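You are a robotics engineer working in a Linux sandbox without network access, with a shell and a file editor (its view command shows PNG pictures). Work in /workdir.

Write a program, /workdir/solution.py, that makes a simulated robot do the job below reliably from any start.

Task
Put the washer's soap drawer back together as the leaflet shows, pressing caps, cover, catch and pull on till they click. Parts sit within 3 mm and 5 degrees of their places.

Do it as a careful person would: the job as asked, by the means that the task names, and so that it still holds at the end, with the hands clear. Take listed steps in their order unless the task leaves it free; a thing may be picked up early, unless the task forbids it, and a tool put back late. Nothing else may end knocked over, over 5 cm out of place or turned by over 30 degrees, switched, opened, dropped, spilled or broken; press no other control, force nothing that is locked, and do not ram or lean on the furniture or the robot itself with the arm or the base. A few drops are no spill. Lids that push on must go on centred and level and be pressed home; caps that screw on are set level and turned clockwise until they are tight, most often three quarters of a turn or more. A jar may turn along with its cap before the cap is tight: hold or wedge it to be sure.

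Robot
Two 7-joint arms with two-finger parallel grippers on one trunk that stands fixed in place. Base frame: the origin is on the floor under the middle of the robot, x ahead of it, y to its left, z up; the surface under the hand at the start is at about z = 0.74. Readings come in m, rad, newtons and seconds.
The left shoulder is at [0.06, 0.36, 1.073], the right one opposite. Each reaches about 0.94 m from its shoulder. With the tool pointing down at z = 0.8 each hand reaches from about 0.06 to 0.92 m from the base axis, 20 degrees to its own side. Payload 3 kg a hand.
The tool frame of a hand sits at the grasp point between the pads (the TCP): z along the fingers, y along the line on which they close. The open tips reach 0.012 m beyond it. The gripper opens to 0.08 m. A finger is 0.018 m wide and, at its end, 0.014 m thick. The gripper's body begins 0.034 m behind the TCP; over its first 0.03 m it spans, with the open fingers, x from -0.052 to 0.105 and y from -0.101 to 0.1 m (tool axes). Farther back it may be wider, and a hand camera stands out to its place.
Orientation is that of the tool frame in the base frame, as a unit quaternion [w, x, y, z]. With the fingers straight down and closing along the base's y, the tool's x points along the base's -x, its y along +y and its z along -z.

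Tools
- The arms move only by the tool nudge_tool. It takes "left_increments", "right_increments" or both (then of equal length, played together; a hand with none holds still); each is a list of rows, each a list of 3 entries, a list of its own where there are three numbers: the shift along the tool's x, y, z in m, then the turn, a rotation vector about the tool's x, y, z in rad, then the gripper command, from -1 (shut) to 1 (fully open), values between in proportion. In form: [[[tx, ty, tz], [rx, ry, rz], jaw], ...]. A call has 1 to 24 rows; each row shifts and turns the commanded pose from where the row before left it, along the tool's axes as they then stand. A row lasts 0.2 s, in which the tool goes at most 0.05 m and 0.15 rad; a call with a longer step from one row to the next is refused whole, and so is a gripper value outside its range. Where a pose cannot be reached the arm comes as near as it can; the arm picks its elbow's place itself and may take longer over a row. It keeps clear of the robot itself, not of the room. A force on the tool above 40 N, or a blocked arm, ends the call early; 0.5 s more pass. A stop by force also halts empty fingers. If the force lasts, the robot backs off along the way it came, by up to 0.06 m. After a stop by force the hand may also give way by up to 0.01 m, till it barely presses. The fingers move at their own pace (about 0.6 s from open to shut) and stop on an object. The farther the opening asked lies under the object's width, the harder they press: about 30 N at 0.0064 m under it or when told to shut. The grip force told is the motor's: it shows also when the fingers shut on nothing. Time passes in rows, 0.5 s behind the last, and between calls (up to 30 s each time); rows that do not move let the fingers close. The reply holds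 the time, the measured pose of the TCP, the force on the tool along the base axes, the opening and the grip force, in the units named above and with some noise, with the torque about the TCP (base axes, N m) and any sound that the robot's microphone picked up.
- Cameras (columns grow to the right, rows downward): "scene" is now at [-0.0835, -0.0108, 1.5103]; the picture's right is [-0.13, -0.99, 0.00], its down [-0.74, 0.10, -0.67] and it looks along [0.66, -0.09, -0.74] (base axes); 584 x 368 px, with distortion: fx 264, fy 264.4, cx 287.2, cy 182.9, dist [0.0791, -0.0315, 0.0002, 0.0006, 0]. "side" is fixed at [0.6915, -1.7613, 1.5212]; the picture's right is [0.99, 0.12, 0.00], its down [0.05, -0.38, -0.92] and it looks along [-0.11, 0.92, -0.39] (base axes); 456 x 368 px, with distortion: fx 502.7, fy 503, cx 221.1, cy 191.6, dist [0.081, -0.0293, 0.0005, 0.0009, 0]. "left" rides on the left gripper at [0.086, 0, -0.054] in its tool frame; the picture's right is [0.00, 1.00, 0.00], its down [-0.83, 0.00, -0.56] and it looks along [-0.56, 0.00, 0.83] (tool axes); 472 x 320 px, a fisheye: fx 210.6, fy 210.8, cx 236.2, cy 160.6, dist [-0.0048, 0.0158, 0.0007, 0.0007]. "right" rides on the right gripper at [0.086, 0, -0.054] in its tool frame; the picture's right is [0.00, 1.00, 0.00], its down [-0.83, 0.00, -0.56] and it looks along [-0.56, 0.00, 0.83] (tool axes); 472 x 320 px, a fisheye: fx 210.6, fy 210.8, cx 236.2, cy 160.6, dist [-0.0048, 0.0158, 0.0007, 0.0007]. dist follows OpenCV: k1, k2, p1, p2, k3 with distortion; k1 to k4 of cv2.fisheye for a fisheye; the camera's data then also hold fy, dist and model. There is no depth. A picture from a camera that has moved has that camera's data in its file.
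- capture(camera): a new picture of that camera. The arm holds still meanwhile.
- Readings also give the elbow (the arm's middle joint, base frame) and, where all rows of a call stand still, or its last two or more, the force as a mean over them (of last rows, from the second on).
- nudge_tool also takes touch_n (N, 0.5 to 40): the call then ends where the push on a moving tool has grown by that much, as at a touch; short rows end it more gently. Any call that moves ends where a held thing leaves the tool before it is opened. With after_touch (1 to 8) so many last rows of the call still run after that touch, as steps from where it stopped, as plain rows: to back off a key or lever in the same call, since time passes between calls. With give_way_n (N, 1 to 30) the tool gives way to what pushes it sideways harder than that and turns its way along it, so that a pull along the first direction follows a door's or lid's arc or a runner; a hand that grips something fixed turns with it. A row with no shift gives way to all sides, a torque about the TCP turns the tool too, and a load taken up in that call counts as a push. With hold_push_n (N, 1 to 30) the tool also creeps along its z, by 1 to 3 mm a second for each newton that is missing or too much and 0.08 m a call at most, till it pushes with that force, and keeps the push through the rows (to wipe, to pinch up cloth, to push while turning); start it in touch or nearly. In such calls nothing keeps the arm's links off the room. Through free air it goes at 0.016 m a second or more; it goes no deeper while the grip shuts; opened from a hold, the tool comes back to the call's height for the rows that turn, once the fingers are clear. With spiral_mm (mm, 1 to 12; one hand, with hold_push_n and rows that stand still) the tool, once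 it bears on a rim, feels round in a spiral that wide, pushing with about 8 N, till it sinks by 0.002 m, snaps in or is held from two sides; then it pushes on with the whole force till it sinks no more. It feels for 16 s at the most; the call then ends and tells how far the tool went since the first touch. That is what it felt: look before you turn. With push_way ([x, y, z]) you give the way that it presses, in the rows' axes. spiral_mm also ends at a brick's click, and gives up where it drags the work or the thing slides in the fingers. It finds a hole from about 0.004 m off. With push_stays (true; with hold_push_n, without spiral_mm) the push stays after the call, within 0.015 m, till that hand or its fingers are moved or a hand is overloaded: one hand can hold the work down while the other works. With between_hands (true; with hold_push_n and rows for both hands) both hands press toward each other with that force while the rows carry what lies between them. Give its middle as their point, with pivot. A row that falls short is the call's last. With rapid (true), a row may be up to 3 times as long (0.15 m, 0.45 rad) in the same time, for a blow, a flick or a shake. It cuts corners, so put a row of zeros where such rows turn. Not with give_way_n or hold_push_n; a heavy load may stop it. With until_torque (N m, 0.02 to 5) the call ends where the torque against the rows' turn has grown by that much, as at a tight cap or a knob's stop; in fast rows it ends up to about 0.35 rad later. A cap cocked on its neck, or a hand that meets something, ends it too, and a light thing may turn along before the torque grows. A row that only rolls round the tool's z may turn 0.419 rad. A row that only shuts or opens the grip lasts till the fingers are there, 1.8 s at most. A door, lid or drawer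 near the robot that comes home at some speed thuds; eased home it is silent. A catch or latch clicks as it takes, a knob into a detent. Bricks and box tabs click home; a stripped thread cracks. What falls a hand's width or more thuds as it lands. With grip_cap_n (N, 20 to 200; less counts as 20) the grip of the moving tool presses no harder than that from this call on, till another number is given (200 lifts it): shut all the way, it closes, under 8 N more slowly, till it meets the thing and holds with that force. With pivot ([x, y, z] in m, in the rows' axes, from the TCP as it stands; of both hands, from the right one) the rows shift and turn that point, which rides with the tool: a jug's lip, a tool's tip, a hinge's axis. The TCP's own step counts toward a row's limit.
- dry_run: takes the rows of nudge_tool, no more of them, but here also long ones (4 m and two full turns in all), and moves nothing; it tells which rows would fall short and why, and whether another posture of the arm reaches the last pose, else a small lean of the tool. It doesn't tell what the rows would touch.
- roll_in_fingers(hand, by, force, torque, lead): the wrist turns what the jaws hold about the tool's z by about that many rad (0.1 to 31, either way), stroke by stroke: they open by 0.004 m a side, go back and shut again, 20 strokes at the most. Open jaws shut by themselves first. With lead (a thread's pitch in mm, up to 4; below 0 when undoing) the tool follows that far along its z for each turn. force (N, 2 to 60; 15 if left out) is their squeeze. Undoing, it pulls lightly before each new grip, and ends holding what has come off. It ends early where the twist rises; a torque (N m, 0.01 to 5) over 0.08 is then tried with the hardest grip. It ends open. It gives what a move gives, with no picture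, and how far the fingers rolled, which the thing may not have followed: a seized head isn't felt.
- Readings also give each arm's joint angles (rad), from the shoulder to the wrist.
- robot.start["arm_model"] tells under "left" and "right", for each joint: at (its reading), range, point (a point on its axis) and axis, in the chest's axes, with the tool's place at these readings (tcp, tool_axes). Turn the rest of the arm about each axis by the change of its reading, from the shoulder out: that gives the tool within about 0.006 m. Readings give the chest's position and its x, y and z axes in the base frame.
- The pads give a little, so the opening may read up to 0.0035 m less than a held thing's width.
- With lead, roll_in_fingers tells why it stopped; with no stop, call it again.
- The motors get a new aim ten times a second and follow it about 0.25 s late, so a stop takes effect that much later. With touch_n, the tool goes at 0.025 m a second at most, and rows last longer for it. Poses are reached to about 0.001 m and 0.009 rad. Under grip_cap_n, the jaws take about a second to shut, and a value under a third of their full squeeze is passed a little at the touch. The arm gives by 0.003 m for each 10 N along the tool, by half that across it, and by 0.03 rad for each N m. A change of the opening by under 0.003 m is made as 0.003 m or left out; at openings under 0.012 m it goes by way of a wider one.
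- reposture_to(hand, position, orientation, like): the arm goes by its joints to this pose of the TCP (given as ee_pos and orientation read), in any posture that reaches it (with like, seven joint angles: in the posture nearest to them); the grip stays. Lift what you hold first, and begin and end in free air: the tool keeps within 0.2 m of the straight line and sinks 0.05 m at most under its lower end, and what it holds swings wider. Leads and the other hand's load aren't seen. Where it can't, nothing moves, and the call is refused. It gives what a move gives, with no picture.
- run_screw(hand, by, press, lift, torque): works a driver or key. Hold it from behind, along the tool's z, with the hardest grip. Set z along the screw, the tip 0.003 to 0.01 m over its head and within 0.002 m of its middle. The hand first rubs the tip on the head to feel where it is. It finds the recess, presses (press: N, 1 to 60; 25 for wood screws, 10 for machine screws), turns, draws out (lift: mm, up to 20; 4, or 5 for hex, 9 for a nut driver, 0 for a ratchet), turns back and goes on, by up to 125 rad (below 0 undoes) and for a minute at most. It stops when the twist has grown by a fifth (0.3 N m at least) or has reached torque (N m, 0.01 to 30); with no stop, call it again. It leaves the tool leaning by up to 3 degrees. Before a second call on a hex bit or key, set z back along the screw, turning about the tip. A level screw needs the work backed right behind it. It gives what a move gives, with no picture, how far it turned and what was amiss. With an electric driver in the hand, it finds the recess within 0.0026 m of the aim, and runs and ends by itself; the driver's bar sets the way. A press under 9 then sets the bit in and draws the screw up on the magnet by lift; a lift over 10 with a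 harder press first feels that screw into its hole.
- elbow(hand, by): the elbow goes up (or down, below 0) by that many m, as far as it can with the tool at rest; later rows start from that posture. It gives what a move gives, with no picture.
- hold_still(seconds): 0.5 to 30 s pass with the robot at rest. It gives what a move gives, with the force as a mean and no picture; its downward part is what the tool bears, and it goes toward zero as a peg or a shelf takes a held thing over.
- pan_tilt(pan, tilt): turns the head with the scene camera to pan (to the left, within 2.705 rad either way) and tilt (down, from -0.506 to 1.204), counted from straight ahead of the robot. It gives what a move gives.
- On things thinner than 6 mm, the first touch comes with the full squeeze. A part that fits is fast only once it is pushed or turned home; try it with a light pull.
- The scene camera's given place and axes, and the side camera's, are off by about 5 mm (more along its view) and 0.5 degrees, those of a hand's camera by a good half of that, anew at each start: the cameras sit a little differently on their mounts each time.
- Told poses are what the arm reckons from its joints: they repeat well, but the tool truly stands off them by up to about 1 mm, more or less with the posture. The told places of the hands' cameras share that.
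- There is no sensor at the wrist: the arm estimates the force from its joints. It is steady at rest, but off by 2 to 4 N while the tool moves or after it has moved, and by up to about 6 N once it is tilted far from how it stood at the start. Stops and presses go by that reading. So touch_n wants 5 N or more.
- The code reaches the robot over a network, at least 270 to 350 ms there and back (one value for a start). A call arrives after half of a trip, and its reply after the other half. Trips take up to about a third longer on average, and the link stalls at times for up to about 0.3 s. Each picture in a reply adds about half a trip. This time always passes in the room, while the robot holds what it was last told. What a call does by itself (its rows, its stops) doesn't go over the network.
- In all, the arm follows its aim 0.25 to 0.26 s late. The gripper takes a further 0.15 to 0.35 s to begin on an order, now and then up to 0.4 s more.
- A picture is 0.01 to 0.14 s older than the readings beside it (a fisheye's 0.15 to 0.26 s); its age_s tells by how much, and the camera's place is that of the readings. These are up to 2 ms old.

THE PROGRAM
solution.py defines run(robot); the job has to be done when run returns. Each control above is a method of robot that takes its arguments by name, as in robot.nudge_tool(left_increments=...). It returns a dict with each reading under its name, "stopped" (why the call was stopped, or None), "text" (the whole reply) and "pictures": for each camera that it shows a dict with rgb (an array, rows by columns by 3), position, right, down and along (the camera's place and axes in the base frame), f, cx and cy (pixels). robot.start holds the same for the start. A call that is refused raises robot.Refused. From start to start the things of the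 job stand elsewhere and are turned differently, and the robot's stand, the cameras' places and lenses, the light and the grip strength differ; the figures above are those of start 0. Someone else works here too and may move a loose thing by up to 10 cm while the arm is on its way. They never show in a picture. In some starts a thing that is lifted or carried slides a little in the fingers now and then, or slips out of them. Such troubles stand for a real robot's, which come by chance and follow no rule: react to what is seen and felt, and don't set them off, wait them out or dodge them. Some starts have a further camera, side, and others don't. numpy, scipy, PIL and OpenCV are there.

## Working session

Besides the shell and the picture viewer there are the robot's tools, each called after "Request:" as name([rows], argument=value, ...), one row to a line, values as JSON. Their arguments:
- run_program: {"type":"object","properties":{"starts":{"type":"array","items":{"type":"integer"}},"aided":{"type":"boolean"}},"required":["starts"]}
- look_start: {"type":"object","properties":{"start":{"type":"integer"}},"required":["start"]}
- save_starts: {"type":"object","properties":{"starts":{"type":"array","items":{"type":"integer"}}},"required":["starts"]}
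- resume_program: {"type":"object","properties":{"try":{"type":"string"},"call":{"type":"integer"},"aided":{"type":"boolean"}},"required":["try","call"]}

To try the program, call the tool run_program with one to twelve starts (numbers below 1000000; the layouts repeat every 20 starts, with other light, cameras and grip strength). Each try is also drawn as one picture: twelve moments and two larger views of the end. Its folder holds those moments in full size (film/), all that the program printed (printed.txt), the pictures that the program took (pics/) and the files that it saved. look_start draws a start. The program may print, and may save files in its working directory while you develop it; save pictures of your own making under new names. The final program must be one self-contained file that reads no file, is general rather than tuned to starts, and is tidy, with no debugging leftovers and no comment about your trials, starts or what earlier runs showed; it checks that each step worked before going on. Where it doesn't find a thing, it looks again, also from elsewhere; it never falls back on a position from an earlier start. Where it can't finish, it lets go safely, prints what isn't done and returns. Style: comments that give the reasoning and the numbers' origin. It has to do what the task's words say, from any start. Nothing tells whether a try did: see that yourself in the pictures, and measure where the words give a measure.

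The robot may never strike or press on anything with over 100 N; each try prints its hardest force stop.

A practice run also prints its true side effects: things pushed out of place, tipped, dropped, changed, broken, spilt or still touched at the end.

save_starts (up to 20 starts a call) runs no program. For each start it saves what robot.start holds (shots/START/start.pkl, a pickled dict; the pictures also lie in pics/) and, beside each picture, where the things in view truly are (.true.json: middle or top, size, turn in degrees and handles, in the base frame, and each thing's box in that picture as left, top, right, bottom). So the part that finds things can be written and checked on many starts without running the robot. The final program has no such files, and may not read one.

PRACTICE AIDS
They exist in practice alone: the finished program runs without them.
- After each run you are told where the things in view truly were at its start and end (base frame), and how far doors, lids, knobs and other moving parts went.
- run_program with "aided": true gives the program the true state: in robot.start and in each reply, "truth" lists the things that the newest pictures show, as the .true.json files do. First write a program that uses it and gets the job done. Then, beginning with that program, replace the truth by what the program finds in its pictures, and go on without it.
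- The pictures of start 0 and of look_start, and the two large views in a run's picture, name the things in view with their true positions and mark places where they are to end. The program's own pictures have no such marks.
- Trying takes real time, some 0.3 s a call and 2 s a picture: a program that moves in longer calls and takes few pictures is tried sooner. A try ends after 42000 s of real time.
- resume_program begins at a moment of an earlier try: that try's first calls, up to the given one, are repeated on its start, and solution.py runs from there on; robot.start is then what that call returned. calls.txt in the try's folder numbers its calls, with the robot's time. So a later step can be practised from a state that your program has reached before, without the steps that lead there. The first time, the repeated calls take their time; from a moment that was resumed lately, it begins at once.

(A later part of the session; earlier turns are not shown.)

```bash
cd /workdir; cat src/a_geo.py; cat src/j_job.py
```

```text
from collections import namedtuple
from contextlib import suppress
from functools import cached_property, lru_cache
from itertools import islice, product

import cv2
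import numpy as np
from scipy import ndimage
from scipy.spatial import ConvexHull, KDTree
from scipy.spatial.transform import Rotation

MM = 0.001
DEG = np.pi / 180
HANDS = ("left", "right")


# ----------------------------------------------------------------------------
# Poses are 4 x 4 matrices.
# ----------------------------------------------------------------------------

def pose(position=(0, 0, 0), rotation=None):
    T = np.eye(4)
    T[:3, 3] = position
    if rotation is not None:
        T[:3, :3] = rotation
    return T


def shift(x=0.0, y=0.0, z=0.0):
    return pose((x, y, z))


def turn(x=0.0, y=0.0, z=0.0):
    """The pose that turns by this rotation vector."""
    return pose(rotation=cv2.Rodrigues(np.array([x, y, z], float))[0])


def rotvec(T):
    return Rotation.from_matrix(T[:3, :3]).as_rotvec()


def inv(T):
    return pose(-T[:3, :3].T @ T[:3, 3], T[:3, :3].T)


def apply(T, points):
    return np.asarray(points) @ T[:3, :3].T + T[:3, 3]


def apply_each(poses, points):
    """The points under each of many poses."""
    return points @ np.swapaxes(poses[..., :3, :3], -1, -2) + poses[..., None, :3, 3]


def raised(T, by):
    return shift(z=by) @ T


def nudged(T, step):
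    """T after a small step (shift, rotation vector) along its own axes."""
    return T @ shift(*step[:3]) @ turn(*step[3:])


def step_between(A, B):
    """The step for which nudged(A, step) is B."""
    D = inv(A) @ B
    return np.r_[D[:3, 3], rotvec(D)]


def apart(A, B):
    """Distance and angle between two poses."""
    step = step_between(A, B)
    return np.linalg.norm(step[:3]), np.linalg.norm(step[3:])


def between(A, B, share):
    return nudged(A, step_between(A, B) * share)


def heading_of(v):
    return np.arctan2(v[1], v[0])


def wrap(angle):
    return (angle + np.pi) % (2 * np.pi) - np.pi


def unit(v):
    return v / (np.linalg.norm(v, axis=-1, keepdims=True) + 1e-12)


# ----------------------------------------------------------------------------
# The job.
# ----------------------------------------------------------------------------

HOVER = 62 * MM             # a part's foot waits 10 mm over the body's rim, where both cameras see it
STAND_OFF = 6 * MM          # there the pull hangs beside the panel's face, and keeps this far from it
PRESS = 25                  # N: the hardest push fit; with the stop's delay it stays under the 40 N limit
# A part is pressed in the middle of its top; the insert on its partition, and the pull 7 mm
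# farther from the panel's face, which leaves room for the fingers (mm).
PRESS_AT = {"insert": (20.1, 0, 37), "pull": (7, 0, 20)}
# The seats forgive about 1 mm. Round the aim, four more tries are made at this radius (mm) and turn.
PECKS = ((1.2, 0), (1.4, 45), (2.4, 0), (2.4, 45))
ROUNDS = 20                 # carries, looks and fresh starts that one part may take


class Job:
    def __init__(self, robot):
        self.robot, self.hands = robot, Hands(robot)
        self.eyes, self.things = Eyes(self.hands), self.hands.things
        self.unsure = True                  # whether the table has to be surveyed before going on
        self.home, self.presses = False, 0  # whether the part has clicked, or was felt to be right down
        self.mishaps = 0                    # since the part was last taken up or placed
        self.losses = 0                     # surveys that have not found it
        self.placed = False                 # whether it was last let go at its seat

    # -- taking and letting go -------------------------------------------------

    def close_on(self, hand, name, grip, grasp):
        """Shuts the fingers; False, with them open again, if they do not hold the part's width."""
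        hands = self.hands
        hands.jaws(hand, 0)
        if -min(4.5 * MM, grip.width / 2) < hands.opening(hand) - grip.width < 2.5 * MM:      # the pads give 3.5 mm
            hands.held[hand] = Load(name, grip, squared(grip, grasp))
            return True
        hands.jaws(hand, grip.opening)
        return False

    def pick(self, name, grip):
        hands, hand = self.hands, grip.hand
        tool = grip.start @ grip.approach
        tips = fingers(WIDEST).lowest(tool)
        above = apply(grip.start, shape_of(name).corners)[:, 2].max() + 15 * MM - tips
        hands.travel(hand, raised(tool, max(above, hands.table + CRUISE - tips)))
        hands.jaws(hand, grip.opening)
        if hands.feel(hand, raised(tool, above)):
            raise Trouble("the fingers met something")
        part = Guess(name, grip.start, KNOWN)
        self.eyes.fit([part], [hands.picture(hand)], reaches=(6, 4, 3, 2, 2))
        if part.found.sum() < DIM * (part.sought.sum() - 20):
            raise Trouble(f"the {kind(name)} has been moved")
        tool = part.T @ grip.approach
        hands.line(hand, raised(tool, above))
        # Something as flat as a plate is taken with the fingertips just clear of the table, by feel.
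        grazing = hands.relief(**{name: None}).clearance(fingers(grip.opening), tool[None], 0)[0] < 3 * MM
        left = hands.sink(hand, tool, 8 * MM, 3 * MM * grazing)
        if left > 3 * MM:
            raise Trouble("the fingers met something")
        if grazing:
            hands.lift(hand, 0.5 * MM)
        if not self.close_on(hand, name, grip, grip.grasp if grip.askew else inv(part.T) @ hands.tool(hand)):
            raise Trouble("the grasp missed")
        del self.things[name]
        hands.lift(hand, 0.03)

    def release(self, hand, T):
        hands, load = self.hands, self.hands.held[hand]
        hands.held[hand], self.things[load.name] = None, T
        hands.jaws(hand, max(load.grip.width + 6 * MM, NARROWEST))
        hands.rise(hand)

    def put_down(self, carry):
        hands, hand = self.hands, carry.grip.hand
        tool = carry.end @ carry.grip.grasp
        hands.travel(hand, raised(tool, CRUISE))
        # The force reading jumps by some newtons as a leaning hand sets off, so the touch begins coarse.
        met = hands.feel(hand, raised(tool, 30 * MM), touch=10)
        if (met or hands.sink(hand, tool, 8 * MM, 6 * MM, touch=5) > 20 * MM) and self.mishaps < 3:
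            raise Trouble("the place is taken")
        self.release(hand, carry.end)

    def drag(self, carry):
        """Draws a part over the table; the pads grip it better than the table does."""
        hands, hand = self.hands, carry.grip.hand
        tool = carry.grip.start @ carry.grip.grasp
        hands.travel(hand, raised(tool, CRUISE))
        hands.jaws(hand, 0)
        if hands.sink(hand, tool, 8 * MM, 6 * MM, touch=5) > 12 * MM:
            raise Trouble("the fingers met something")
        goal = carry.end @ inv(carry.grip.start) @ hands.tool(hand)
        hands.play(hand, hands.steps([hands.tool(hand), goal], 0.03), hold_push_n=7)
        self.things[carry.name] = carry.end
        hands.rise(hand)

    def hand_over(self, carry):
        hands, giver, taker = self.hands, carry.grip.hand, carry.taker.hand

        def meeting(back):
            return hands.tool(giver) @ inv(hands.held[giver].grasp) @ carry.taker.grasp @ shift(z=-back)

        hands.travel(giver, carry.end @ carry.grip.grasp)
        hands.jaws(taker, carry.taker.opening)
        hands.go(taker, meeting(0.1))
        leaving = taker
        try:
            hands.line(taker, meeting(0.045))
            pictures = [hands.picture(hand) for hand in (giver, taker)]
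            self.eyes.in_fingers(giver, pictures, slack=(0.2, 2))
            part = Guess(carry.name, hands.tool(giver) @ inv(hands.held[giver].grasp), (2, 2, 2, 1, 1, 1))
            self.eyes.fit([part], pictures, reaches=(5, 3, 2, 2), slack=[2, 0.2])
            tool = part.T @ carry.taker.grasp
            hands.line(taker, tool @ shift(z=-0.035))
            if hands.feel(taker, tool) or not self.close_on(taker, carry.name, carry.taker, carry.taker.grasp):
                raise Trouble("the other hand missed the part")
            leaving, hands.held[giver] = giver, None
            hands.jaws(giver, carry.grip.width + 20 * MM)
        finally:
            hands.line(leaving, hands.tool(leaving) @ shift(z=-0.1))
        hands.rise(giver)
        hands.park(giver)

    # -- fitting ---------------------------------------------------------------

    def align(self, carry):
        """Holds a part over its seat, going by two cameras that see both it and the body.

        Gives the part's pose at the seat.
        """
        hands, eyes, name, hand = self.hands, self.eyes, carry.name, carry.grip.hand
        base = SEATS[name].base
        place = inv(self.things[base]) @ carry.end

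        def waiting():
            end = self.things[base] @ shift(x=STAND_OFF * (name == "pull")) @ place
            return raised(end, hands.table + HOVER - end[2, 3])

        def approach():
            if hands.feel(hand, waiting() @ hands.held[hand].grasp, touch=8):
                raise Trouble("something is in the way")

        hands.travel(hand, raised(waiting() @ hands.held[hand].grasp, 30 * MM))
        picture = hands.picture(hand)
        eyes.in_fingers(hand, [picture])
        eyes.locate_body([picture])
        hands.travel(hand, raised(waiting() @ hands.held[hand].grasp, 25 * MM))
        approach()
        # The hand's own camera shows least well what lies along its view: the other looks across it.
        across = heading_of(hands.tool(hand)[:3, 1])
        way = eyes.watch(other(hand), name, waiting(), lambda heading: 2 * np.sin(heading - across) ** 2)
        for _ in range(3):
            eyes.relate(hand, base, [hands.picture(h) for h in (hand, other(hand))[:1 + bool(way)]])
            if farthest(name, hands.tool(hand) @ inv(hands.held[hand].grasp), waiting()) < 2 * MM:
                break
            approach()
        if way:
            hands.follow(other(hand), way[::-1])
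        return self.things[base] @ place

    def enter(self, name, hand, end, offsets):
        """Lowers a part toward its seat, aimed off by one offset after the other, till it goes in.

        Gives the height that is left, or None. A part that stops midway has swung in the fingers.
        """
        hands, travel = self.hands, SEATS[name].travel * MM
        tool, clicks, left = end @ hands.held[hand].grasp, hands.clicks, travel + 1 * MM
        for offset in offsets:
            aim = shift(*end[:3, :3] @ offset) @ tool
            if offset.any():
                hands.lift(hand, 4 * MM)
                hands.line(hand, raised(aim, left + 4 * MM))
            left = hands.sink(hand, aim, left + 1 * MM, 4 * MM, touch=7, speed=0.015)
            if left < np.clip(0.6 * travel, 5 * MM, 11 * MM) or hands.clicks > clicks:
                return left
            if left < travel - 6 * MM:
                break
        hands.line(hand, raised(hands.tool(hand), hands.table + HOVER - end[2, 3] - left), 0.03)
        return None

    def insert(self, carry):
        """Puts a part into its seat. Where it stands on an edge, it feels round for the way in."""
        hands, name, hand = self.hands, carry.name, carry.grip.hand
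        for radius, first in PECKS:
            end, clicks = self.align(carry), hands.clicks
            if name == "pull":
                tool = end @ hands.held[hand].grasp
                hands.feel(hand, raised(tool, hands.tool(hand)[2, 3] - tool[2, 3]), speed=0.015)
                hands.sink(hand, tool, 1 * MM, speed=0.015)
                self.placed, self.mishaps = True, 0
                return self.release(hand, seat_of(self.things, name))
            ring = [radius * MM * turn(z=(first + heading) * DEG)[:3, 0] for heading in (90, 270, 0, 180)]
            left = self.enter(name, hand, end, [np.zeros(3), *ring])
            if left is not None:
                if kind(name) in CLICKING and hands.clicks == clicks:
                    hands.feel(hand, raised(hands.tool(hand), -left - 12 * MM), PRESS, 0.01)
                self.home = hands.clicks > clicks if kind(name) in CLICKING else left < 2.5 * MM
                self.placed, self.mishaps = True, 0
                return self.release(hand, end)
            carry = carry._replace(end=end)
        raise Trouble("the part does not go in")

    def press(self, name):
        """Presses a part home with the tips of the shut fingers."""
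        hands, seat = self.hands, seat_of(self.things, name)
        top = np.array(PRESS_AT.get(name, (0, 0, shape_of(name).hi[2] / MM))) * MM + (0, 0, TIP)
        spot = apply(raised(seat, off_seat(self.things, name).up), top)
        tools = np.array([shift(*spot) @ turn(z=heading_of(seat[:3, 0]) + yaw * DEG) @ DOWN for yaw in range(0, 360, 30)])
        relief, planner = hands.relief(**{name: None}), Planner(hands, name)
        room = np.minimum(relief.clearance(fingers(0), tools, 1), relief.clearance(PALM, tools, 5))
        efforts = np.array([planner.efforts(hand, tools, room > 3 * MM) for hand in HANDS])
        if not np.isfinite(efforts).any():
            raise Trouble("no room to press")
        side, i = np.unravel_index(np.argmin(efforts), efforts.shape)
        hand, clicks = HANDS[side], hands.clicks
        hands.travel(hand, raised(tools[i], CRUISE - hands.height(hand, tools[i])))
        hands.jaws(hand, 0)
        if hands.sink(hand, tools[i], 5 * MM, 6 * MM) < -5 * MM and hands.clicks == clicks:
            self.placed = False
            raise Trouble("there is nothing to press")
        clicking = kind(name) in CLICKING
        hands.feel(hand, raised(hands.tool(hand), -20 * MM), PRESS + 2 * self.presses if clicking else 12, 0.01)
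        self.home = hands.clicks > clicks if clicking else (hands.tool(hand)[2, 3] - apply(seat, top)[2]) < 2.5 * MM
        self.presses += 1
        hands.rise(hand)

    def carry_on(self, name, load):
        """The next carry for a part that is in a hand. After two mishaps with it, it is laid down."""
        planner, grips = Planner(self.hands, load.name), [load.grip._replace(askew=False)]
        carry = load.name == name and self.mishaps < 2 and planner.toward_seat(grips)
        carry = carry or planner.aside([load.grip._replace(grasp=load.grasp)])
        if not carry:
            raise Trouble("nowhere to put the part")
        return carry

    def advance(self, name):
        """Does the next thing that a part needs; True once it is seen to sit in its place."""
        hands, eyes = self.hands, self.eyes
        load = next((load for load in hands.held.values() if load), None)
        if load:
            carry = self.carry_on(name, load)
        else:
            if not eyes.inspect(name, self.placed):
                eyes.inspect(name, self.placed)
            near, up, angle = off_seat(self.things, name)
            if near:
                # A click may have gone unheard: then the part stays right down under hard presses.
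                if (self.home and up < 5 * MM and angle < 7 * DEG) or (self.presses >= 2 and up < 1.5 * MM):
                    eyes.fit_in(name)
                    return True
                if self.presses < 3:
                    self.press(name)
                    return False
            elif self.placed and not self.mishaps:
                raise Trouble("the part is not seen in its seat")           # a second look, before it is pulled at
            carry = next_carry(hands, name, [n for n in SEATS if n in self.things and n not in eyes.fitted])
            self.placed, self.home, self.presses, self.mishaps = False, False, 0, 0
            if carry.goal != "drag":
                self.pick(carry.name, carry.grip)
        {"seat": self.insert, "table": self.put_down, "drag": self.drag, "pass": self.hand_over}[carry.goal](carry)
        return False

    def look_round(self, name):
        """Surveys the table. A part that is not on it is sought by turns at its seat and where it was."""
        self.eyes.survey()
        self.unsure = False
        if name not in self.things:
            seat = seat_of(self.things, name)
            leads = [seat, *(T for T in self.eyes.missed.get(name, ()) if not among(name, T, [seat]))]
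            self.things[name], self.losses = leads[self.losses % len(leads)], self.losses + 1

    def fit_part(self, name):
        self.placed, self.home, self.presses, self.losses, self.hands.whim = False, False, 0, 0, 0
        for _ in range(ROUNDS):
            try:
                for hand in HANDS:
                    self.hands.rise(hand)
                    if self.hands.twist(hand) > 1.3:
                        self.hands.park(hand)
                if self.unsure and not any(self.hands.held.values()):       # a part is not swung about on high
                    self.look_round(name)
                if self.advance(name):
                    return True
            except Slip:
                pass
            except (Trouble, self.robot.Refused):
                self.unsure, self.mishaps = True, self.mishaps + 1
                self.hands.whim += 1
        return False

    def finish(self):
        """Lays down what is still held and takes the hands away."""
        hands = self.hands
        for hand in sorted(HANDS, key=lambda hand: not hands.held[hand]):
            for self.mishaps in range(5):
                try:
                    hands.rise(hand)
                    if hands.held[hand]:
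                        self.put_down(self.carry_on(None, hands.held[hand]))
                    hands.park(hand)
                    break
                except (Trouble, self.robot.Refused):
                    hands.whim += 1
            else:
                print(f"The {hand} hand could not be put away.")


def run(robot):
    job = Job(robot)
    for step, name in enumerate(SEATS):
        if not job.fit_part(name):
            print(f"Not fitted: {', '.join(list(SEATS)[step:])}.")
            break
    job.finish()
```

```bash
cd /workdir; cat src/b_shape.py src/c_parts.py
```

```text
# ----------------------------------------------------------------------------
# Shapes: unions of convex prisms, given in mm.
# ----------------------------------------------------------------------------

class Prism:
    """A convex outline drawn out from lo to hi along the x (0), y (1) or z (2) axis."""

    def __init__(self, outline, lo, hi, axis=2, drawn=True):
        order = np.roll([0, 1, 2], axis + 1)
        outline = np.asarray(outline, float)[ConvexHull(outline).vertices] * MM
        count = len(outline)
        self.low = np.c_[outline, np.full(count, lo * MM)][:, order]
        self.high = np.c_[outline, np.full(count, hi * MM)][:, order]
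        self.corners, self.axis = np.vstack([self.low, self.high]), np.eye(3)[axis]
        self.sides = unit(np.cross(np.roll(self.low, -1, 0) - self.low, self.axis))
        self.normals = np.vstack([self.sides, self.axis, -self.axis])
        self.offsets = np.r_[np.sum(self.sides * self.low, 1), hi * MM, -lo * MM]
        self.drawn = drawn          # False: it hides and collides, but shows no clear edges

    def edges(self):
        """Each edge as its two ends and the normals of its two faces."""
        for i, side in enumerate(self.sides):
            j = (i + 1) % len(self.sides)
            yield self.high[i], self.high[j], self.axis, side
            yield self.low[i], self.low[j], -self.axis, side
            yield self.low[j], self.high[j], side, self.sides[j]

    def skin(self, mesh):
        """Points all over its sides, about mesh apart."""
        def marks(a, b):
            return np.linspace(a, b, 2 + int(np.linalg.norm(b - a) / mesh))

        ring = np.vstack([marks(a, b)[1:] for a, b in zip(self.low, np.roll(self.low, -1, 0))])
        return (ring[:, None] + marks(0, self.high[0] - self.low[0])).reshape(-1, 3)


def rounded(u0, u1, v0, v1, radius):
    """Outline of a rectangle with rounded corners, counter-clockwise."""
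    if radius == 0:
        return [(u1, v1), (u0, v1), (u0, v0), (u1, v0)]
    centres = rounded(u0 + radius, u1 - radius, v0 + radius, v1 - radius, 0)
    return [(u + radius * np.cos(a), v + radius * np.sin(a))
            for k, (u, v) in enumerate(centres) for a in (k + np.arange(4) / 3) * np.pi / 2]


def box(x0, x1, y0, y1, z0, z1, radius=0, drawn=True):
    return Prism(rounded(min(x0, x1), max(x0, x1), min(y0, y1), max(y0, y1), radius),
                 z0, z1, drawn=drawn)


def plate(half_thick, half_wide, z0, z1, radius):
    """A plate across the x axis."""
    return Prism(rounded(-half_wide, half_wide, z0, z1, radius), -half_thick, half_thick, axis=0)


def cylinder(x, y, radius, z0, z1, drawn=True):
    a = np.arange(7.5, 360, 15) * DEG
    return Prism(np.c_[x + radius * np.cos(a), y + radius * np.sin(a)], z0, z1, drawn=drawn)


def tub(half_long, half_wide, wall, floor, height, corner=0):
    """An open box; rounded corners are cut back by corner."""
    a, b, c = half_long, half_wide, corner
    return [box(c - a, a - c, c - b, b - c, 0, floor),
            box(c - a, a - c, b - wall, b, 0, height), box(c - a, a - c, -b, wall - b, 0, height),
            box(a - wall, a, c - b, b - c, 0, height), box(-a, wall - a, c - b, b - c, 0, height)]


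class Shape:
    """Prisms with points along the convex edges of their union, for fitting to pictures.

    The box round the first few (main) prisms is the block by which a part is first recognised.
    """

    def __init__(self, prisms, tone="white", main=1, mesh=8 * MM):
        self.prisms, self.tone = prisms, tone
        self.normals = np.vstack([p.normals for p in prisms])
        self.offsets = np.concatenate([p.offsets for p in prisms])
        self.starts = np.cumsum([0] + [len(p.offsets) for p in prisms[:-1]])
        corners = np.vstack([p.corners for p in prisms])
        self.corners = corners[ConvexHull(corners).vertices]
        self.lo, self.hi = self.corners.min(0), self.corners.max(0)
        self.middle = (self.lo + self.hi) / 2
        block = np.vstack([p.corners for p in prisms[:main]])
        self.block = block.min(0), block.max(0)
        self.size = np.linalg.norm(self.hi - self.lo)
        self.skin = np.vstack([p.skin(mesh) for p in prisms])
        spacing = np.clip(np.max(self.hi - self.lo) / 80, 0.7 * MM, 2 * MM)
        rows = []
        for number, (a, b, n1, n2) in enumerate(e for p in prisms if p.drawn for e in p.edges()):
            count = max(1, round(np.linalg.norm(b - a) / spacing))
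            along = (np.arange(count)[:, None] + 0.5) / count
            rows.append(np.c_[a + along * (b - a),
                              np.tile(np.r_[unit(b - a), n1, n2, number], (count, 1))])
        rows = np.vstack(rows) if rows else np.zeros((0, 13))
        # An edge of one prism is an edge of the union only if both its faces end there.
        P, n1, n2, e = rows[:, :3], rows[:, 6:9], rows[:, 9:12], 0.15 * MM
        square = np.sum(n1 * n2, 1) < 0.5
        buried = self.distance(P + e * (n1 + n2)) < 0
        for probe in (n1 - n2, n2 - n1):
            buried |= square & (self.distance(P + e * probe) < 0)
        rows = rows[~buried]
        self.points, self.tangents = rows[:, :3], rows[:, 3:6]
        self.face1, self.face2, self.edge = rows[:, 6:9], rows[:, 9:12], rows[:, 12].astype(int)

    def lowest(self, poses):
        """The height of its lowest corner at a pose, or at each of many."""
        return (poses[..., 2, :3] @ self.corners.T).min(-1) + poses[..., 2, 3]

    def distance(self, points):
        """How far points lie outside (below 0: inside); too little off corners, never too much."""
        if len(points) == 0:
            return np.zeros(0)
        heights = points @ self.normals.T - self.offsets
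        return np.maximum.reduceat(heights, self.starts, axis=1).min(1)

    def nearest(self, points, far):
        """The least distance of these points, or far if none is nearer."""
        points = points[np.all((points > self.lo - far) & (points < self.hi + far), 1)]
        return min(far, self.distance(points).min()) if len(points) else far

    def crossing(self, eye, points):
        """Where the sight lines enter and leave each prism (0 at the eye, 1 at the point)."""
        slope = (points - eye) @ self.normals.T
        slope[np.abs(slope) < 1e-12] = 1e-12
        t = (self.offsets - self.normals @ eye) / slope
        enter = np.maximum.reduceat(np.where(slope < 0, t, 0), self.starts, axis=1)
        leave = np.minimum.reduceat(np.where(slope > 0, t, np.inf), self.starts, axis=1)
        return np.where(enter < leave, enter, np.inf)

    def first_hit(self, eye, points):
        return self.crossing(eye, points).min(1) if len(points) else np.zeros(0)


def gap(one, A, other, B, far):
    """The room between two shapes at poses A and B, or far if there is more."""
    D = inv(A) @ B
    if np.linalg.norm(apply(D, other.middle) - one.middle) > (one.size + other.size) / 2 + far:
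        return far
    return min(one.nearest(apply(D, other.skin), far), other.nearest(apply(inv(D), one.skin), far))


class Relief:
    """How high the table and what stands on it reach, for every square mm.

    What lies above the relief is free, and so is the straight way down to it.
    """

    ORIGIN, CELLS, STEP = np.array([0.1, -0.9]), (1200, 1800), 0.05 * MM

    def __init__(self, solids, table):
        heights = np.zeros(self.CELLS, np.int16)
        for shape, T in solids:
            for prism in shape.prisms:
                cells = self.cells(apply(T, prism.corners))
                patch = tuple(slice(lo, hi + 1) for lo, hi in zip(cells.min(0), cells.max(0)))
                spots = self.ORIGIN + np.moveaxis(np.mgrid[patch], 0, -1) * MM
                normals = prism.normals @ T[:3, :3].T + [0, 0, 1e-9]
                z = (prism.offsets + normals @ T[:3, 3] - spots @ normals[:, :2].T) / normals[:, 2]
                top, bottom = z[..., normals[:, 2] > 0].min(-1), z[..., normals[:, 2] < 0].max(-1)
                heights[patch] = np.maximum(heights[patch], np.where(top > bottom, top - table, 0) / self.STEP)
        self.table, self.widened = table, {0: heights}

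    def cells(self, points):
        return np.clip(np.rint((points[..., :2] - self.ORIGIN) / MM).astype(int), 0, np.array(self.CELLS) - 1)

    def above(self, points, margin):
        """How far points lie above all that is within margin mm to their sides."""
        if margin not in self.widened:
            self.widened[margin] = cv2.dilate(self.widened[0], np.ones((2 * margin + 1,) * 2, np.uint8))
        cells = self.cells(points)
        return points[..., 2] - self.table - self.STEP * self.widened[margin][cells[..., 0], cells[..., 1]]

    def clearance(self, shape, poses, margin):
        """How far a shape stays above the relief at each of many poses."""
        batches = np.array_split(poses, 1 + len(poses) // 100)
        return np.concatenate([self.above(apply_each(b, shape.skin), margin).min(1) for b in batches])


# ----------------------------------------------------------------------------
# The drawer. Each part's frame lies under its foot, with z up as it is mounted; the body's x
# points to the rail for the front panel. The sizes were measured in the cameras' pictures.
# ----------------------------------------------------------------------------

def ribs(x, y, along, depth, height):
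    """A pair of guide ribs that stand out by depth along the x (0) or y (1) axis from (x, y)."""
    inner, outer = 2.3, 4.5
    if along == 0:
        return [box(x, x + depth, y + s * inner, y + s * outer, 0, height) for s in (-1, 1)]
    return [box(x + s * inner, x + s * outer, y, y + depth, 0, height) for s in (-1, 1)]


SHAPES = {
    "body": Shape(tub(120, 62.5, 2.5, 4, 52)
                  + ribs(117.5, 0, 0, -6, 46) + ribs(-117.5, 0, 0, 6, 46)
                  + ribs(30, 60, 1, -6, 46) + ribs(-30, -60, 1, 6, 46)
                  + [cylinder(75, 31, 7.3, 0, 15.5), cylinder(75, 31, 4.8, 0, 34),
                     box(-101.3, -83.3, -38, -24, 0, 35.5), box(-98.3, -86.3, -35.2, -26.8, 0, 44),
                     box(120, 125, -12, 12, 2.5, 50), box(125, 129, -22, 22, 2.5, 51)], main=5),
    "divider": Shape([box(-116.3, 116.3, -2, 2, 0, 46.2)]
                     + ribs(30, 1.5, 1, 6, 44) + ribs(-30, -1.5, 1, -6, 44), "grey"),
    "green": Shape([plate(1.9, 28, 0, 51, 3)], "green"),
    "gate": Shape([plate(1.9, 28, 0, 44, 2), plate(1.9, 13, 20, 60, 6)], "orange"),
    "insert": Shape(tub(66.2, 28.2, 2.7, 2.5, 42.2, 1.4)
                    + [box(18.4, 21.9, -27, 27, 0, 37.2), cylinder(-28.1, 0, 4.9, 0, 30)], "blue", main=5),
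    "cover": Shape([box(-66.3, 66.3, -28, 28, 7.5, 10.4, 3), box(-22, 22, -3.5, 3.5, 8, 26, 1),
                    box(-63, 63, -25, 25, 0, 8, drawn=False)], "blue"),
    "catch": Shape([box(-15, 15, -10, 10, 12, 22, 4), box(-12.3, 12.3, -8.8, 8.8, 0, 13, 2)], "red", main=2),
    "cap": Shape([cylinder(0, 0, 8.65, 0.4, 26.5)], "purple"),
    "panel": Shape([box(-10, 10, -75, 75, 0, 71, 2), box(10, 27.7, -51.7, 51.7, 1, 21.7),
                    cylinder(19.3, 35, 2.8, 20, 31.5), cylinder(19.3, -35, 2.8, 20, 31.5)]),
    "pull": Shape([box(-8.5, 8.5, -52, 52, 0, 20, 4)], "silver"),
    "rack": Shape([box(-110, 110, -55, 55, 0, 6)], "orange"),
    "leaflet": Shape([box(-209, 209, -95, 95, 0, 1, drawn=False),
                      Prism([(-96, 0), (39, 265), (42, 265), (96, 0)], -210, 210, 0)], mesh=40 * MM),
}

# The rack's slots, each as long as the longest, since its ends are not told apart.
SLOTS = Shape([box(44 * a, 94 * a, 29.5 * b, 40.5 * b, 0, 22) for a in (-1, 1) for b in (-1, 1)])

# The leaflet's steps in their order: on which part each belongs, where in that part's frame (mm),
# and how far it slides from the first engagement to there.
Seat = namedtuple("Seat", "base place travel")
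SEATS = {"divider": Seat("body", (0, 0, 4), 44), "green": Seat("body", (30, 31, 4), 44),
         "gate": Seat("body", (-30, -31, 4), 44), "insert": Seat("body", (-42.5, 31, 4), 46),
         "cap1": Seat("insert", (-28.1, 0, 11.5), 18), "cap2": Seat("body", (75, 31, 15.5), 18),
         "cover": Seat("insert", (0, 0, 34.6), 7.5), "catch": Seat("body", (-92.3, -31, 35.5), 8.5),
         "panel": Seat("body", (131, 0, 0.5), 50), "pull": Seat("panel", (19.3, 0, 21.7), 10)}
CLICKING = ("cap", "cover", "catch", "pull")

# How many turns about its upright axis leave a part the same, where that is not two.
FOLD = {"body": 1, "leaflet": 1, "insert": 1, "panel": 1, "cap": 12}

# The sockets in a part's underside: their places along y, and how far from each the face is solid (mm).
SOCKETS = {"cap": ((0,), 7.2), "catch": ((0,), 7), "pull": ((-35, 35), 6)}

# Which of its own directions may point down when a part lies free, the usual one first.
UPRIGHT, OVER = (0, 0, -1), (0, 0, 1)
RESTS = {"divider": [UPRIGHT, (0, 1, 0)], "green": [(1, 0, 0)], "gate": [(1, 0, 0)],
         "insert": [UPRIGHT, (0, 1, 0), (0, -1, 0), OVER], "cover": [UPRIGHT, (0, 1, 2), OVER],
         "catch": [UPRIGHT, (0, 1, 0), (1, 0, 0), OVER], "cap": [(1, 0, 0), UPRIGHT, OVER],
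         "panel": [UPRIGHT, (-1, 0, 0), (1, 0, 0)], "pull": [UPRIGHT, (1, 0, 0), OVER]}


def kind(name):
    """The two caps are called cap1 and cap2."""
    return name.rstrip("12")


def shape_of(name):
    return SHAPES[kind(name)]


def twins(name):
    count = FOLD.get(kind(name), 2)
    return np.array([turn(z=2 * np.pi * i / count) for i in range(count)])


def likenesses(name):
    """Turns after which a part looks much the same: half ones, and quarters where two sides are alike."""
    lo, hi = shape_of(name).block
    block, turns = shift(*(lo + hi) / 2), []
    for axis in range(3):
        a, b = np.delete(hi - lo, axis)
        for angle in (90, 180, 270) if abs(a - b) < 0.1 * (a + b) else (180,):
            T = block @ turn(*angle * DEG * np.eye(3)[axis]) @ inv(block)
            if all(apart(T, B @ twin)[1] > 0.1 for B in [np.eye(4), *turns] for twin in twins(name)):
                turns.append(T)
    return turns


def middle_of(name, T):
    return apply(T, shape_of(name).middle)


def solids_of(things, without=()):
    return [(shape_of(name), T) for name, T in things.items() if name not in without]


def farthest(name, A, B):
    """How far a part's corners move between two poses, at the most; twins count as the same."""
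    corners = shape_of(name).corners
    return np.linalg.norm(apply_each(A @ twins(name), corners) - apply(B, corners), axis=2).max(1).min()


def seat_of(things, name):
    return things[SEATS[name].base] @ shift(*np.array(SEATS[name].place) * MM)


Offset = namedtuple("Offset", "near up angle")


def off_seat(things, name):
    """Whether a part is in its seat, if not right down yet, and how far it is too high and turned."""
    T, seat = things[name], seat_of(things, name)
    off = middle_of(name, inv(seat) @ T) - shape_of(name).middle
    angle = (np.arccos(np.clip(T[:3, 2] @ seat[:3, 2], -1, 1)) if kind(name) == "cap"
             else min(apart(twin, T)[1] for twin in seat @ twins(name)))
    return Offset(np.hypot(*off[:2]) < 5 * MM and abs(off[2]) < 12 * MM and angle < 10 * DEG, off[2], angle)


def standing(shape, R):
    """The pose with this turn in which a shape touches the plane z = 0, its middle over the origin."""
    T = pose(rotation=R[:3, :3]) @ shift(*-shape.middle)
    return raised(T, -shape.lowest(T))


@lru_cache(None)
def rests(part):
    """The poses in which a part lies still on the plane z = 0."""
    shape, poses = SHAPES[part], []
    planes = ConvexHull(shape.corners - shape.middle).equations
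    for down in RESTS.get(part, [UPRIGHT]):
        for _ in range(4):          # it tips onto the face of its hull that lies under its middle
            down = planes[np.argmax(planes[:, :3] @ down / -planes[:, 3]), :3]
        axis = np.cross(down, UPRIGHT) + [1e-6, 0, 0]
        poses.append(standing(shape, turn(*unit(axis) * np.arccos(np.clip(-down[2], -1, 1)))))
    return poses
```

```bash
cd /workdir; cat src/d_fit.py src/e_arm.py
```

```text
# ----------------------------------------------------------------------------
# Pictures, and fitting shapes to their edges.
# ----------------------------------------------------------------------------

BRIGHT = np.array([0.3, 0.5, 0.2])
# Mixes of red, green and blue that are 0 on anything grey or white and high on a part's colour.
TONES = {"green": (-0.6, 1.0, -0.4), "orange": (1.0, 0.0, -1.0), "blue": (-1.0, 0.3, 0.7),
         "red": (1.0, -0.6, -0.4), "purple": (0.4, -1.0, 0.6)}
# How far a hand's camera may sit off its told place, by the robot's description (most along its view).
MOUNT = np.array([3 * MM, 3 * MM, 5 * MM, 0.4 * DEG, 0.4 * DEG, 0.4 * DEG])


def marks(pixels, normals):
    """Edge points with their directions, such that 20 degrees count as much as two pixels."""
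    angle = 2 * heading_of(normals.T)
    return np.c_[pixels, 3 * np.cos(angle), 3 * np.sin(angle)]


class Picture:
    """One picture of a hand's fisheye camera."""

    def __init__(self, shot, hand, mounts):
        self.hand, self.mounts = hand, mounts
        self.hands = []             # (shape, pose) of what the robot itself hides
        self.loads = {}             # poses of the parts that it holds
        axes = np.array([shot["right"], shot["down"], shot["along"]], float).T
        self.told = pose(shot["position"], Rotation.from_matrix(axes).as_matrix())
        self.tool = self.told @ inv(LENS)
        self.focal = np.array([shot["f"], shot.get("fy", shot["f"])])
        self.centre = np.array([shot["cx"], shot["cy"]])
        self.dist = np.asarray(shot["dist"], float)
        rgb = np.asarray(shot["rgb"], np.float32)
        self.size = np.array(rgb.shape[1::-1])
        # The table fills most of a picture and is grey: it gives the colour cast and exposure.
        inner = rgb[:self.size[1] * 2 // 3:3, self.size[0] // 5:-self.size[0] // 5:3]
        inner = inner.reshape(-1, 3) + 1
        cast = np.median(inner / (inner @ BRIGHT)[:, None], axis=0)
        self.image = (rgb / cast).astype(np.float32)
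        self.smooth, self.claims = (None, None), {}
        self.settled, self.slip = np.eye(4), np.eye(4)

    @property
    def camera(self):
        """Where the camera truly is: the told place, its mount's error and this picture's own."""
        return self.told @ self.mounts[self.hand] @ self.settled @ self.slip

    def settle(self):
        """Keeps the camera where the last fit has put it."""
        self.settled, self.slip = self.settled @ self.slip, np.eye(4)

    def pixels(self, points):
        """Pixels of points given in the camera's own axes."""
        r = np.hypot(points[..., 0], points[..., 1]) + 1e-12
        angle = np.arctan2(r, points[..., 2])
        bent = angle * np.polyval(np.r_[self.dist[::-1], 1], angle * angle)
        return self.centre + self.focal * points[..., :2] * (bent / r)[..., None]

    def project(self, points):
        return self.pixels(apply(inv(self.camera), points))

    def rays(self, pixels):
        flat = (np.asarray(pixels, float) - self.centre) / self.focal
        bent = np.linalg.norm(flat, axis=-1) + 1e-12
        angle = bent
        for _ in range(6):
            angle = bent / np.polyval(np.r_[self.dist[::-1], 1], angle * angle)
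        own = np.concatenate([flat * (np.sin(angle) / bent)[..., None], np.cos(angle)[..., None]], -1)
        return own @ self.camera[:3, :3].T

    def inside(self, pixels, margin=3):
        """Within the frame and within the lens's circle, which spans the picture's width."""
        return (np.all((pixels > margin) & (pixels < self.size - 1 - margin), -1)
                & (np.linalg.norm(pixels - self.centre, axis=-1) < self.size[0] / 2 - 4 - margin))

    def shows(self, points, solids):
        """Which of these points lie in the picture and behind none of the solids."""
        seen = self.inside(self.project(points))
        for shape, T in solids:
            seen &= shape.first_hit(apply(inv(T), self.camera[:3, 3]), apply(inv(T), points)) > 0.995
        return seen

    def depths(self, solids):
        """For each pixel, how far away the nearest of the solids is."""
        pixels = np.moveaxis(np.mgrid[:self.size[1]:4, :self.size[0]:4][::-1], 0, -1) + 1.5
        eye, depths = self.camera[:3, 3], np.full(pixels.shape[:2], 9.0)
        ends = eye + self.rays(pixels.reshape(-1, 2))
        for shape, T in solids:
            depths = np.minimum(depths, shape.first_hit(apply(inv(T), eye), apply(inv(T), ends)).reshape(depths.shape))
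        return cv2.resize(depths * self.inside(pixels), tuple(self.size), interpolation=cv2.INTER_NEAREST)

    @cached_property
    def open(self):
        """1 at the pixels that show the room rather than the robot's hands, else 0."""
        return cv2.erode((self.depths(self.hands) > 1).astype(np.float32), np.ones((7, 7)))

    def claimed(self, edge_marks, things):
        """Which of these edge points one of the things accounts for."""
        known = [np.zeros((0, 4))]
        for name, T in things.items():
            key = name, T.tobytes()
            if key not in self.claims:
                self.claims[key] = marks(*Outline(shape_of(name), T, self).in_picture(T))
            known.append(self.claims[key])
        return np.isfinite(KDTree(np.vstack(known)).query(edge_marks, distance_upper_bound=2.5)[0])

    def blurred(self, blur):
        if blur != self.smooth[0]:
            self.smooth = blur, cv2.GaussianBlur(self.image, (0, 0), blur)
        return self.smooth[1]

    def sample(self, pixels, blur=0.5):
        flat = np.ascontiguousarray(pixels, np.float32).reshape(len(pixels), -1, 2)
        values = cv2.remap(self.blurred(blur), flat, None, cv2.INTER_CUBIC, borderMode=cv2.BORDER_REPLICATE)
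        return values.reshape(pixels.shape[:-1] + (3,))


class Outline:
    """The edges of a shape at a pose that a picture should show, with what to expect at each.

    Light comes from above, so a top face is brighter than what adjoins it. A coloured part has
    more of its colour than what lies behind it, and a white part is brighter than the table.
    """

    def __init__(self, shape, T, picture, others=(), pitch=1.5):
        eye = apply(inv(T), picture.camera[:3, 3])
        sight = unit(eye - shape.points)
        f1, f2 = np.sum(shape.face1 * sight, 1), np.sum(shape.face2 * sight, 1)
        up = T[2, :3]
        rim = (f1 > 0) != (f2 > 0)
        first = np.where(rim, f1 > 0, shape.face1 @ up > shape.face2 @ up)[:, None]
        face, other = np.where(first, shape.face1, shape.face2), np.where(first, shape.face2, shape.face1)
        square = np.sum(face * other, 1) < 0.5
        top = (face @ up > 0.7) & square
        keep = np.flatnonzero(rim | (top & (f1 > 0) & (f2 > 0)))
        pixels = picture.project(apply(T, shape.points[keep]))
        keep, pixels = keep[picture.inside(pixels)], pixels[picture.inside(pixels)]
        cells = np.c_[np.floor(pixels / pitch), shape.edge[keep]] @ [1, 1e3, 1e6]
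        keep = keep[np.sort(np.unique(cells, return_index=True)[1])]

        points, sight = shape.points[keep], sight[keep]
        across = unit(np.cross(shape.tangents[keep], sight))
        outward = np.where(rim[keep, None], face[keep] + other[keep], other[keep])
        across *= np.sign(np.sum(across * outward, 1))[:, None]
        seen = shape.first_hit(eye, points + 0.05 * MM * (face[keep] + other[keep])) > 0.999
        behind = shape.first_hit(eye, points + 0.4 * MM * across) < np.inf
        world = apply(T, points + 0.4 * MM * across)
        light_behind = np.zeros(len(keep), bool)
        for blocker, B in others:
            hit = blocker.first_hit(apply(inv(B), picture.camera[:3, 3]), apply(inv(B), world))
            seen &= hit > 0.995
            light_behind |= hit < np.inf
        free, top = rim[keep] & ~behind, top[keep]

        mix = np.zeros((len(keep), 3))
        mix[top] = BRIGHT
        either = np.zeros(len(keep), bool)
        if shape.tone in TONES:
            mix[free] = TONES[shape.tone]
        elif shape.tone == "white":
            mix[free] = BRIGHT
            either = free & light_behind & ~top
        else:
            mix[free] = BRIGHT
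            either = free & (light_behind | ~top)
        use = seen & mix.any(1)
        self.picture, self.index = picture, keep[use]
        self.points, self.across, self.mix = points[use], across[use], mix[use]
        self.either, self.free, self.top = either[use], free[use], top[use]
        self.tangents, self.edge = shape.tangents[self.index], shape.edge[self.index]

    def __len__(self):
        return len(self.index)

    def in_picture(self, T):
        """The pixels of the edge points and the unit normals there, pointing outward."""
        to_camera = inv(self.picture.camera) @ T
        at, ahead, out = (self.picture.pixels(apply(to_camera, self.points + 0.1 * MM * d))
                          for d in (0, self.tangents, self.across))
        normal = unit((ahead - at)[:, ::-1] * [1, -1])
        return at, normal * np.sign(np.sum(normal * (out - at), 1))[:, None]

    def measure(self, T, reach):
        """Finds the nearest fitting edge within reach pixels: (pixels, normals, contrast)."""
        at, normal = self.in_picture(T)
        offsets = np.arange(-reach - 1, reach + 1.01, 0.5)
        colours = self.picture.sample(at[:, None] + offsets[:, None] * normal[:, None])
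        profile = np.einsum("nkc,nc->nk", colours, self.mix)
        # Neighbours on one straight edge are averaged against the grain.
        joined = (self.edge[1:] == self.edge[:-1]) & (np.linalg.norm(np.diff(at, axis=0), axis=1) < 6)
        for _ in range(2):
            flow = np.diff(profile, axis=0) * joined[:, None] / 3
            profile[:-1] += flow
            profile[1:] -= flow
        drop = profile[:, :-2] - profile[:, 2:]
        drop[self.either] = np.abs(drop[self.either])
        before, here, after = drop[:, :-2], drop[:, 1:-1], drop[:, 2:]
        offsets = offsets[2:-2]
        merit = np.where((here >= before) & (here > after), np.sqrt(np.maximum(here, 0)), 0)
        best = np.argmax(merit * np.exp(-0.5 * (offsets / (0.7 * reach)) ** 2), 1)
        row = np.arange(len(at))
        a, b, c = before[row, best], here[row, best], after[row, best]
        offset = offsets[best] + 0.25 * (a - c) / np.minimum(a - 2 * b + c, -1e-6)
        found = merit[row, best] > 0
        return at + np.where(found, offset, 0)[:, None] * normal, normal, np.where(found, b, 0)


def edge_rows(outline, T, targets, normals):
    """Misses in pixels, and how they change with a step of the shape and of the camera."""
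    picture = outline.picture
    to_camera = inv(picture.camera) @ T
    points = apply(to_camera, outline.points)
    at = picture.pixels(points)
    slope = np.stack([np.sum((picture.pixels(points + 1e-5 * d) - at) * normals, 1) / 1e-5
                      for d in np.eye(3)], 1)
    own = slope @ to_camera[:3, :3]
    return (np.sum((targets - at) * normals, 1), np.c_[own, np.cross(outline.points, own)],
            -np.c_[slope, np.cross(points, slope)])


def edge_weights(miss, contrast, reach):
    """Faint edges count less, and far-off ones (something else's) not at all."""
    near = np.clip(1 - (miss / max(1.5, reach)) ** 2, 0, 1) ** 2
    return near * np.clip((contrast - 1.5) / 8, 0, 1)


class Guess:
    """A pose that is to be fitted, and how far (mm, degrees) it may be off along a frame's axes."""

    def __init__(self, name, T, spread, frame=None):
        self.name, self.shape, self.prior, self.T = name, shape_of(name), T, T
        C = inv(T) @ (shift(*apply(T, self.shape.middle)) if frame is None else frame)
        R = C[:3, :3].T
        self.root = np.block([[R, R @ np.cross(C[:3, 3], np.eye(3))], [np.zeros((3, 3)), R]])
        self.root /= (np.array(spread) * np.repeat([MM, DEG], 3))[:, None]
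        self.edges = []             # for each picture: its edge points' marks, and how well each shows

    @property
    def found(self):
        return np.array([weights.sum() for _, weights in self.edges])

    @property
    def sought(self):
        return np.array([len(weights) for _, weights in self.edges])

    @property
    def support(self):
        """The share of the expected edges that the pictures show; a handful of them proves little."""
        return self.found.sum() / (self.sought.sum() + 15)


def adjust(guesses, pictures, blockers, reaches=(8, 5, 3, 2, 2), slack=None, mount=None):
    """Fits poses to the edges in pictures by reweighted least squares.

    blockers lists for each picture the other (shape, pose) that may hide something. Each picture's
    camera may shift by its slack (mm); with mount, that hand's camera is calibrated as well.
    """
    first = 6 * len(guesses)
    size = first + 6 * len(pictures) + 6
    slack = [0.2] * len(pictures) if slack is None else slack
    for picture in pictures:
        picture.slip = np.eye(4)
    for reach in reaches:
        H, g = np.zeros((size, size)), np.zeros(size)

        def pull(at, root, off):
            H[at:at + 6, at:at + 6] += root.T @ root
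            g[at:at + 6] -= root.T @ root @ off

        for i, guess in enumerate(guesses):
            pull(6 * i, guess.root, step_between(guess.prior, guess.T))
            guess.edges = [(np.zeros((0, 4)), np.zeros(0))] * len(pictures)
            rest = [(b.shape, b.T) for b in guesses if b is not guess]
            for j, picture in enumerate(pictures):
                outline = Outline(guess.shape, guess.T, picture, rest + blockers[j])
                if len(outline) < 4:
                    continue
                targets, normals, contrast = outline.measure(guess.T, reach)
                miss, of_shape, of_camera = edge_rows(outline, guess.T, targets, normals)
                weight = edge_weights(miss, contrast, reach)
                J = np.zeros((len(miss), size))
                J[:, 6 * i:6 * i + 6], J[:, first + 6 * j:first + 6 * j + 6] = of_shape, of_camera
                J[:, -6:] = of_camera * (picture.hand == mount)
                H += J.T @ (J * weight[:, None])
                g += J.T @ (weight * miss)
                guess.edges[j] = marks(targets, normals), weight
        for j, picture in enumerate(pictures):
            pull(first + 6 * j, np.diag(np.repeat([1 / MM, 5 / DEG], 3)) / slack[j],
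                 step_between(np.eye(4), picture.slip))
        mounts = pictures[0].mounts
        pull(size - 6, np.diag(1 / MOUNT),
             step_between(np.eye(4), mounts.get(mount, np.eye(4))))
        steps = np.linalg.solve(H, g).reshape(-1, 6)
        for guess, step in zip(guesses, steps):
            guess.T = nudged(guess.T, step)
        for picture, step in zip(pictures, steps[len(guesses):]):
            picture.slip = nudged(picture.slip, step)
        if mount:
            mounts[mount] = nudged(mounts[mount], steps[-1])


# ----------------------------------------------------------------------------
# The hands' shape and the arms' kinematics.
# ----------------------------------------------------------------------------

DOWN = turn(y=np.pi)                        # the fingers point straight down
LENS = pose((0.086, 0, -0.054), np.array([[0, 1, 0], [-0.8268, 0, -0.5625], [-0.5625, 0, 0.8268]]).T)
TIP = 12 * MM                               # the fingers reach this far beyond the TCP
PAD = 3.5 * MM                              # the middle of the pads lies this far beyond it
WIDEST = 80 * MM
NARROWEST = 13 * MM                         # to less than this the jaws open by way of a wider gap
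LINK = 75 * MM                              # the radius of the arm's links

# The palm, the box on its back, the camera on its stalk, and the wrist with its knob.
PALM = Shape([Prism([(-34, -19), (-34, 19), (-100, 32), (-100, -32)], -102, 102, 1, False),
              box(-55, -25, -17, 17, -81, -42, drawn=False),
              Prism([(-72, 25), (-90, 25), (-46, 94), (-56, 108), (-68, 114), (-84, 100)], -14, 14, 1, False),
              box(-46, 46, -46, 46, -210, -100, 30, False), box(-28, 28, -87, 87, -160, -105, 20, False)],
             mesh=10 * MM)
CHIN = Shape(PALM.prisms[:1], mesh=10 * MM)        # what a hand's own camera sees of it


@lru_cache(None)
def fingers_at(half):
    """Both fingers, half mm from the middle: 14 mm thick at the pads, 26 mm farther back."""
    pad = [(0, 12), (14, 12), (14, -5), (0, -5)]
    shank = [(3, -5), (14, -5), (26, -22), (26, -35), (3, -35)]
    return Shape([Prism([(side * (half + y), z) for y, z in outline], -wide, wide, 0, False)
                  for side in (-1, 1) for outline, wide in ((pad, 9), (shank, 10.5))], mesh=3 * MM)


def fingers(opening):
    return fingers_at(round(opening / MM) / 2)


def viewpoint(target, heading, slope, distance, aside=0.0):
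    """The tool's pose whose camera sees the target along a heading and down by a slope."""
    eye = target - distance * (turn(z=heading) @ turn(y=slope))[:3, 0]
    T = turn(z=heading + aside) @ turn(y=slope - np.arcsin(LENS[2, 2])) @ DOWN
    return shift(*(eye - T[:3, :3] @ LENS[:3, 3])) @ T


class Arm:
    """Kinematics from robot.start["arm_model"], for many postures at once."""

    STRETCHED = 0.55        # the elbow's reading where the arm is all but straight

    def __init__(self, model, chest):
        self.at, self.range = np.array(model["at"]), np.array(model["range"])
        self.points, self.axes = apply(chest, model["point"]), unit(np.array(model["axis"]) @ chest[:3, :3].T)
        axes = Rotation.from_matrix(np.array(model["tool_axes"]).T).as_matrix()
        self.tool = chest @ pose(model["tcp"], axes)
        self.range[3, 0] = self.STRETCHED
        self.shoulder = self.points[0]

    def frames(self, q):
        """The tool's poses and the joints' points and axes at postures q (n x 7)."""
        R, t = np.tile(np.eye(3), (len(q), 1, 1)), np.zeros((len(q), 3))
        points, axes = [], []
        for point, axis, angle in zip(self.points, self.axes, (q - self.at).T):
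            points.append(R @ point + t)
            axes.append(R @ axis)
            K = np.cross(np.eye(3), axis)
            R = R @ (np.eye(3) + np.sin(angle)[:, None, None] * K + (1 - np.cos(angle))[:, None, None] * K @ K)
            t = points[-1] - R @ point
        T = np.tile(np.eye(4), (len(q), 1, 1))
        T[:, :3, :3], T[:, :3, 3] = R, t
        return T @ self.tool, np.stack(points, 1), np.stack(axes, 1)

    def solve(self, targets, seed=None):
        """Postures with the elbow up for these poses, and the room (rad) left to the joints' ends.

        The room is below 0 where a pose is out of reach.
        """
        targets = np.asarray(targets).reshape(-1, 4, 4)
        q = np.tile(self.at if seed is None else seed, (len(targets), 1))
        if seed is None:
            out, now = targets[:, :2, 3] - self.shoulder[:2], self.tool[:2, 3] - self.shoulder[:2]
            q[:, 0] += self.axes[0, 2] * (heading_of(out.T) - heading_of(now))
            T, _, axes = self.frames(q)
            D = np.swapaxes(T[:, :3, :3], 1, 2) @ targets[:, :3, :3]
            roll = np.arctan2(D[:, 1, 0] - D[:, 0, 1], D[:, 0, 0] + D[:, 1, 1])
            q[:, 6] += roll * np.sum(axes[:, 6] * T[:, :3, 2], 1)
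        for damping in np.r_[np.full(12, 1e-2), np.full(12, 1e-3), np.full(4, 1e-5)]:
            T, points, axes = self.frames(q)
            twist = Rotation.from_matrix(targets[:, :3, :3] @ np.swapaxes(T[:, :3, :3], 1, 2)).as_rotvec()
            miss = np.c_[targets[:, :3, 3] - T[:, :3, 3], 0.3 * twist]
            J = np.concatenate([np.cross(axes, T[:, None, :3, 3] - points), 0.3 * axes], 2)
            wish = -q * [0, 0, 0.3, 0, 0, 0, 0] * (damping > 1e-4)
            rest = miss - np.einsum("njk,nj->nk", J, wish)
            square = np.swapaxes(J, 1, 2) @ J + damping * np.eye(6)
            q += np.clip(wish + (J @ np.linalg.solve(square, rest[..., None]))[..., 0], -0.4, 0.4)
            q[:, :6] = np.clip(q[:, :6], *self.range[:6].T)
        if seed is None:
            q[:, 6] = self.range[6].mean() + wrap(q[:, 6] - self.range[6].mean())
        room = np.minimum(q - self.range[:, 0], self.range[:, 1] - q).min(1)
        return q, np.where(np.linalg.norm(miss, axis=1) < 1 * MM, room, -1)

    def balls(self, q):
        """Middles of balls of radius LINK that fill the upper arm, the forearm and the wrist."""
        _, points, axes = self.frames(np.reshape(q, (-1, 7)))
        shoulder, elbow, wrist = points[:, 0], points[:, 3], points[:, 4]
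        last = points[:, 6] + axes[:, 6] * np.sum((wrist - points[:, 6]) * axes[:, 6], 1)[:, None]
        return np.concatenate([np.linspace(shoulder, elbow, 4, endpoint=False, axis=1),
                               np.linspace(elbow, wrist, 7, axis=1), last[:, None]], 1)
```

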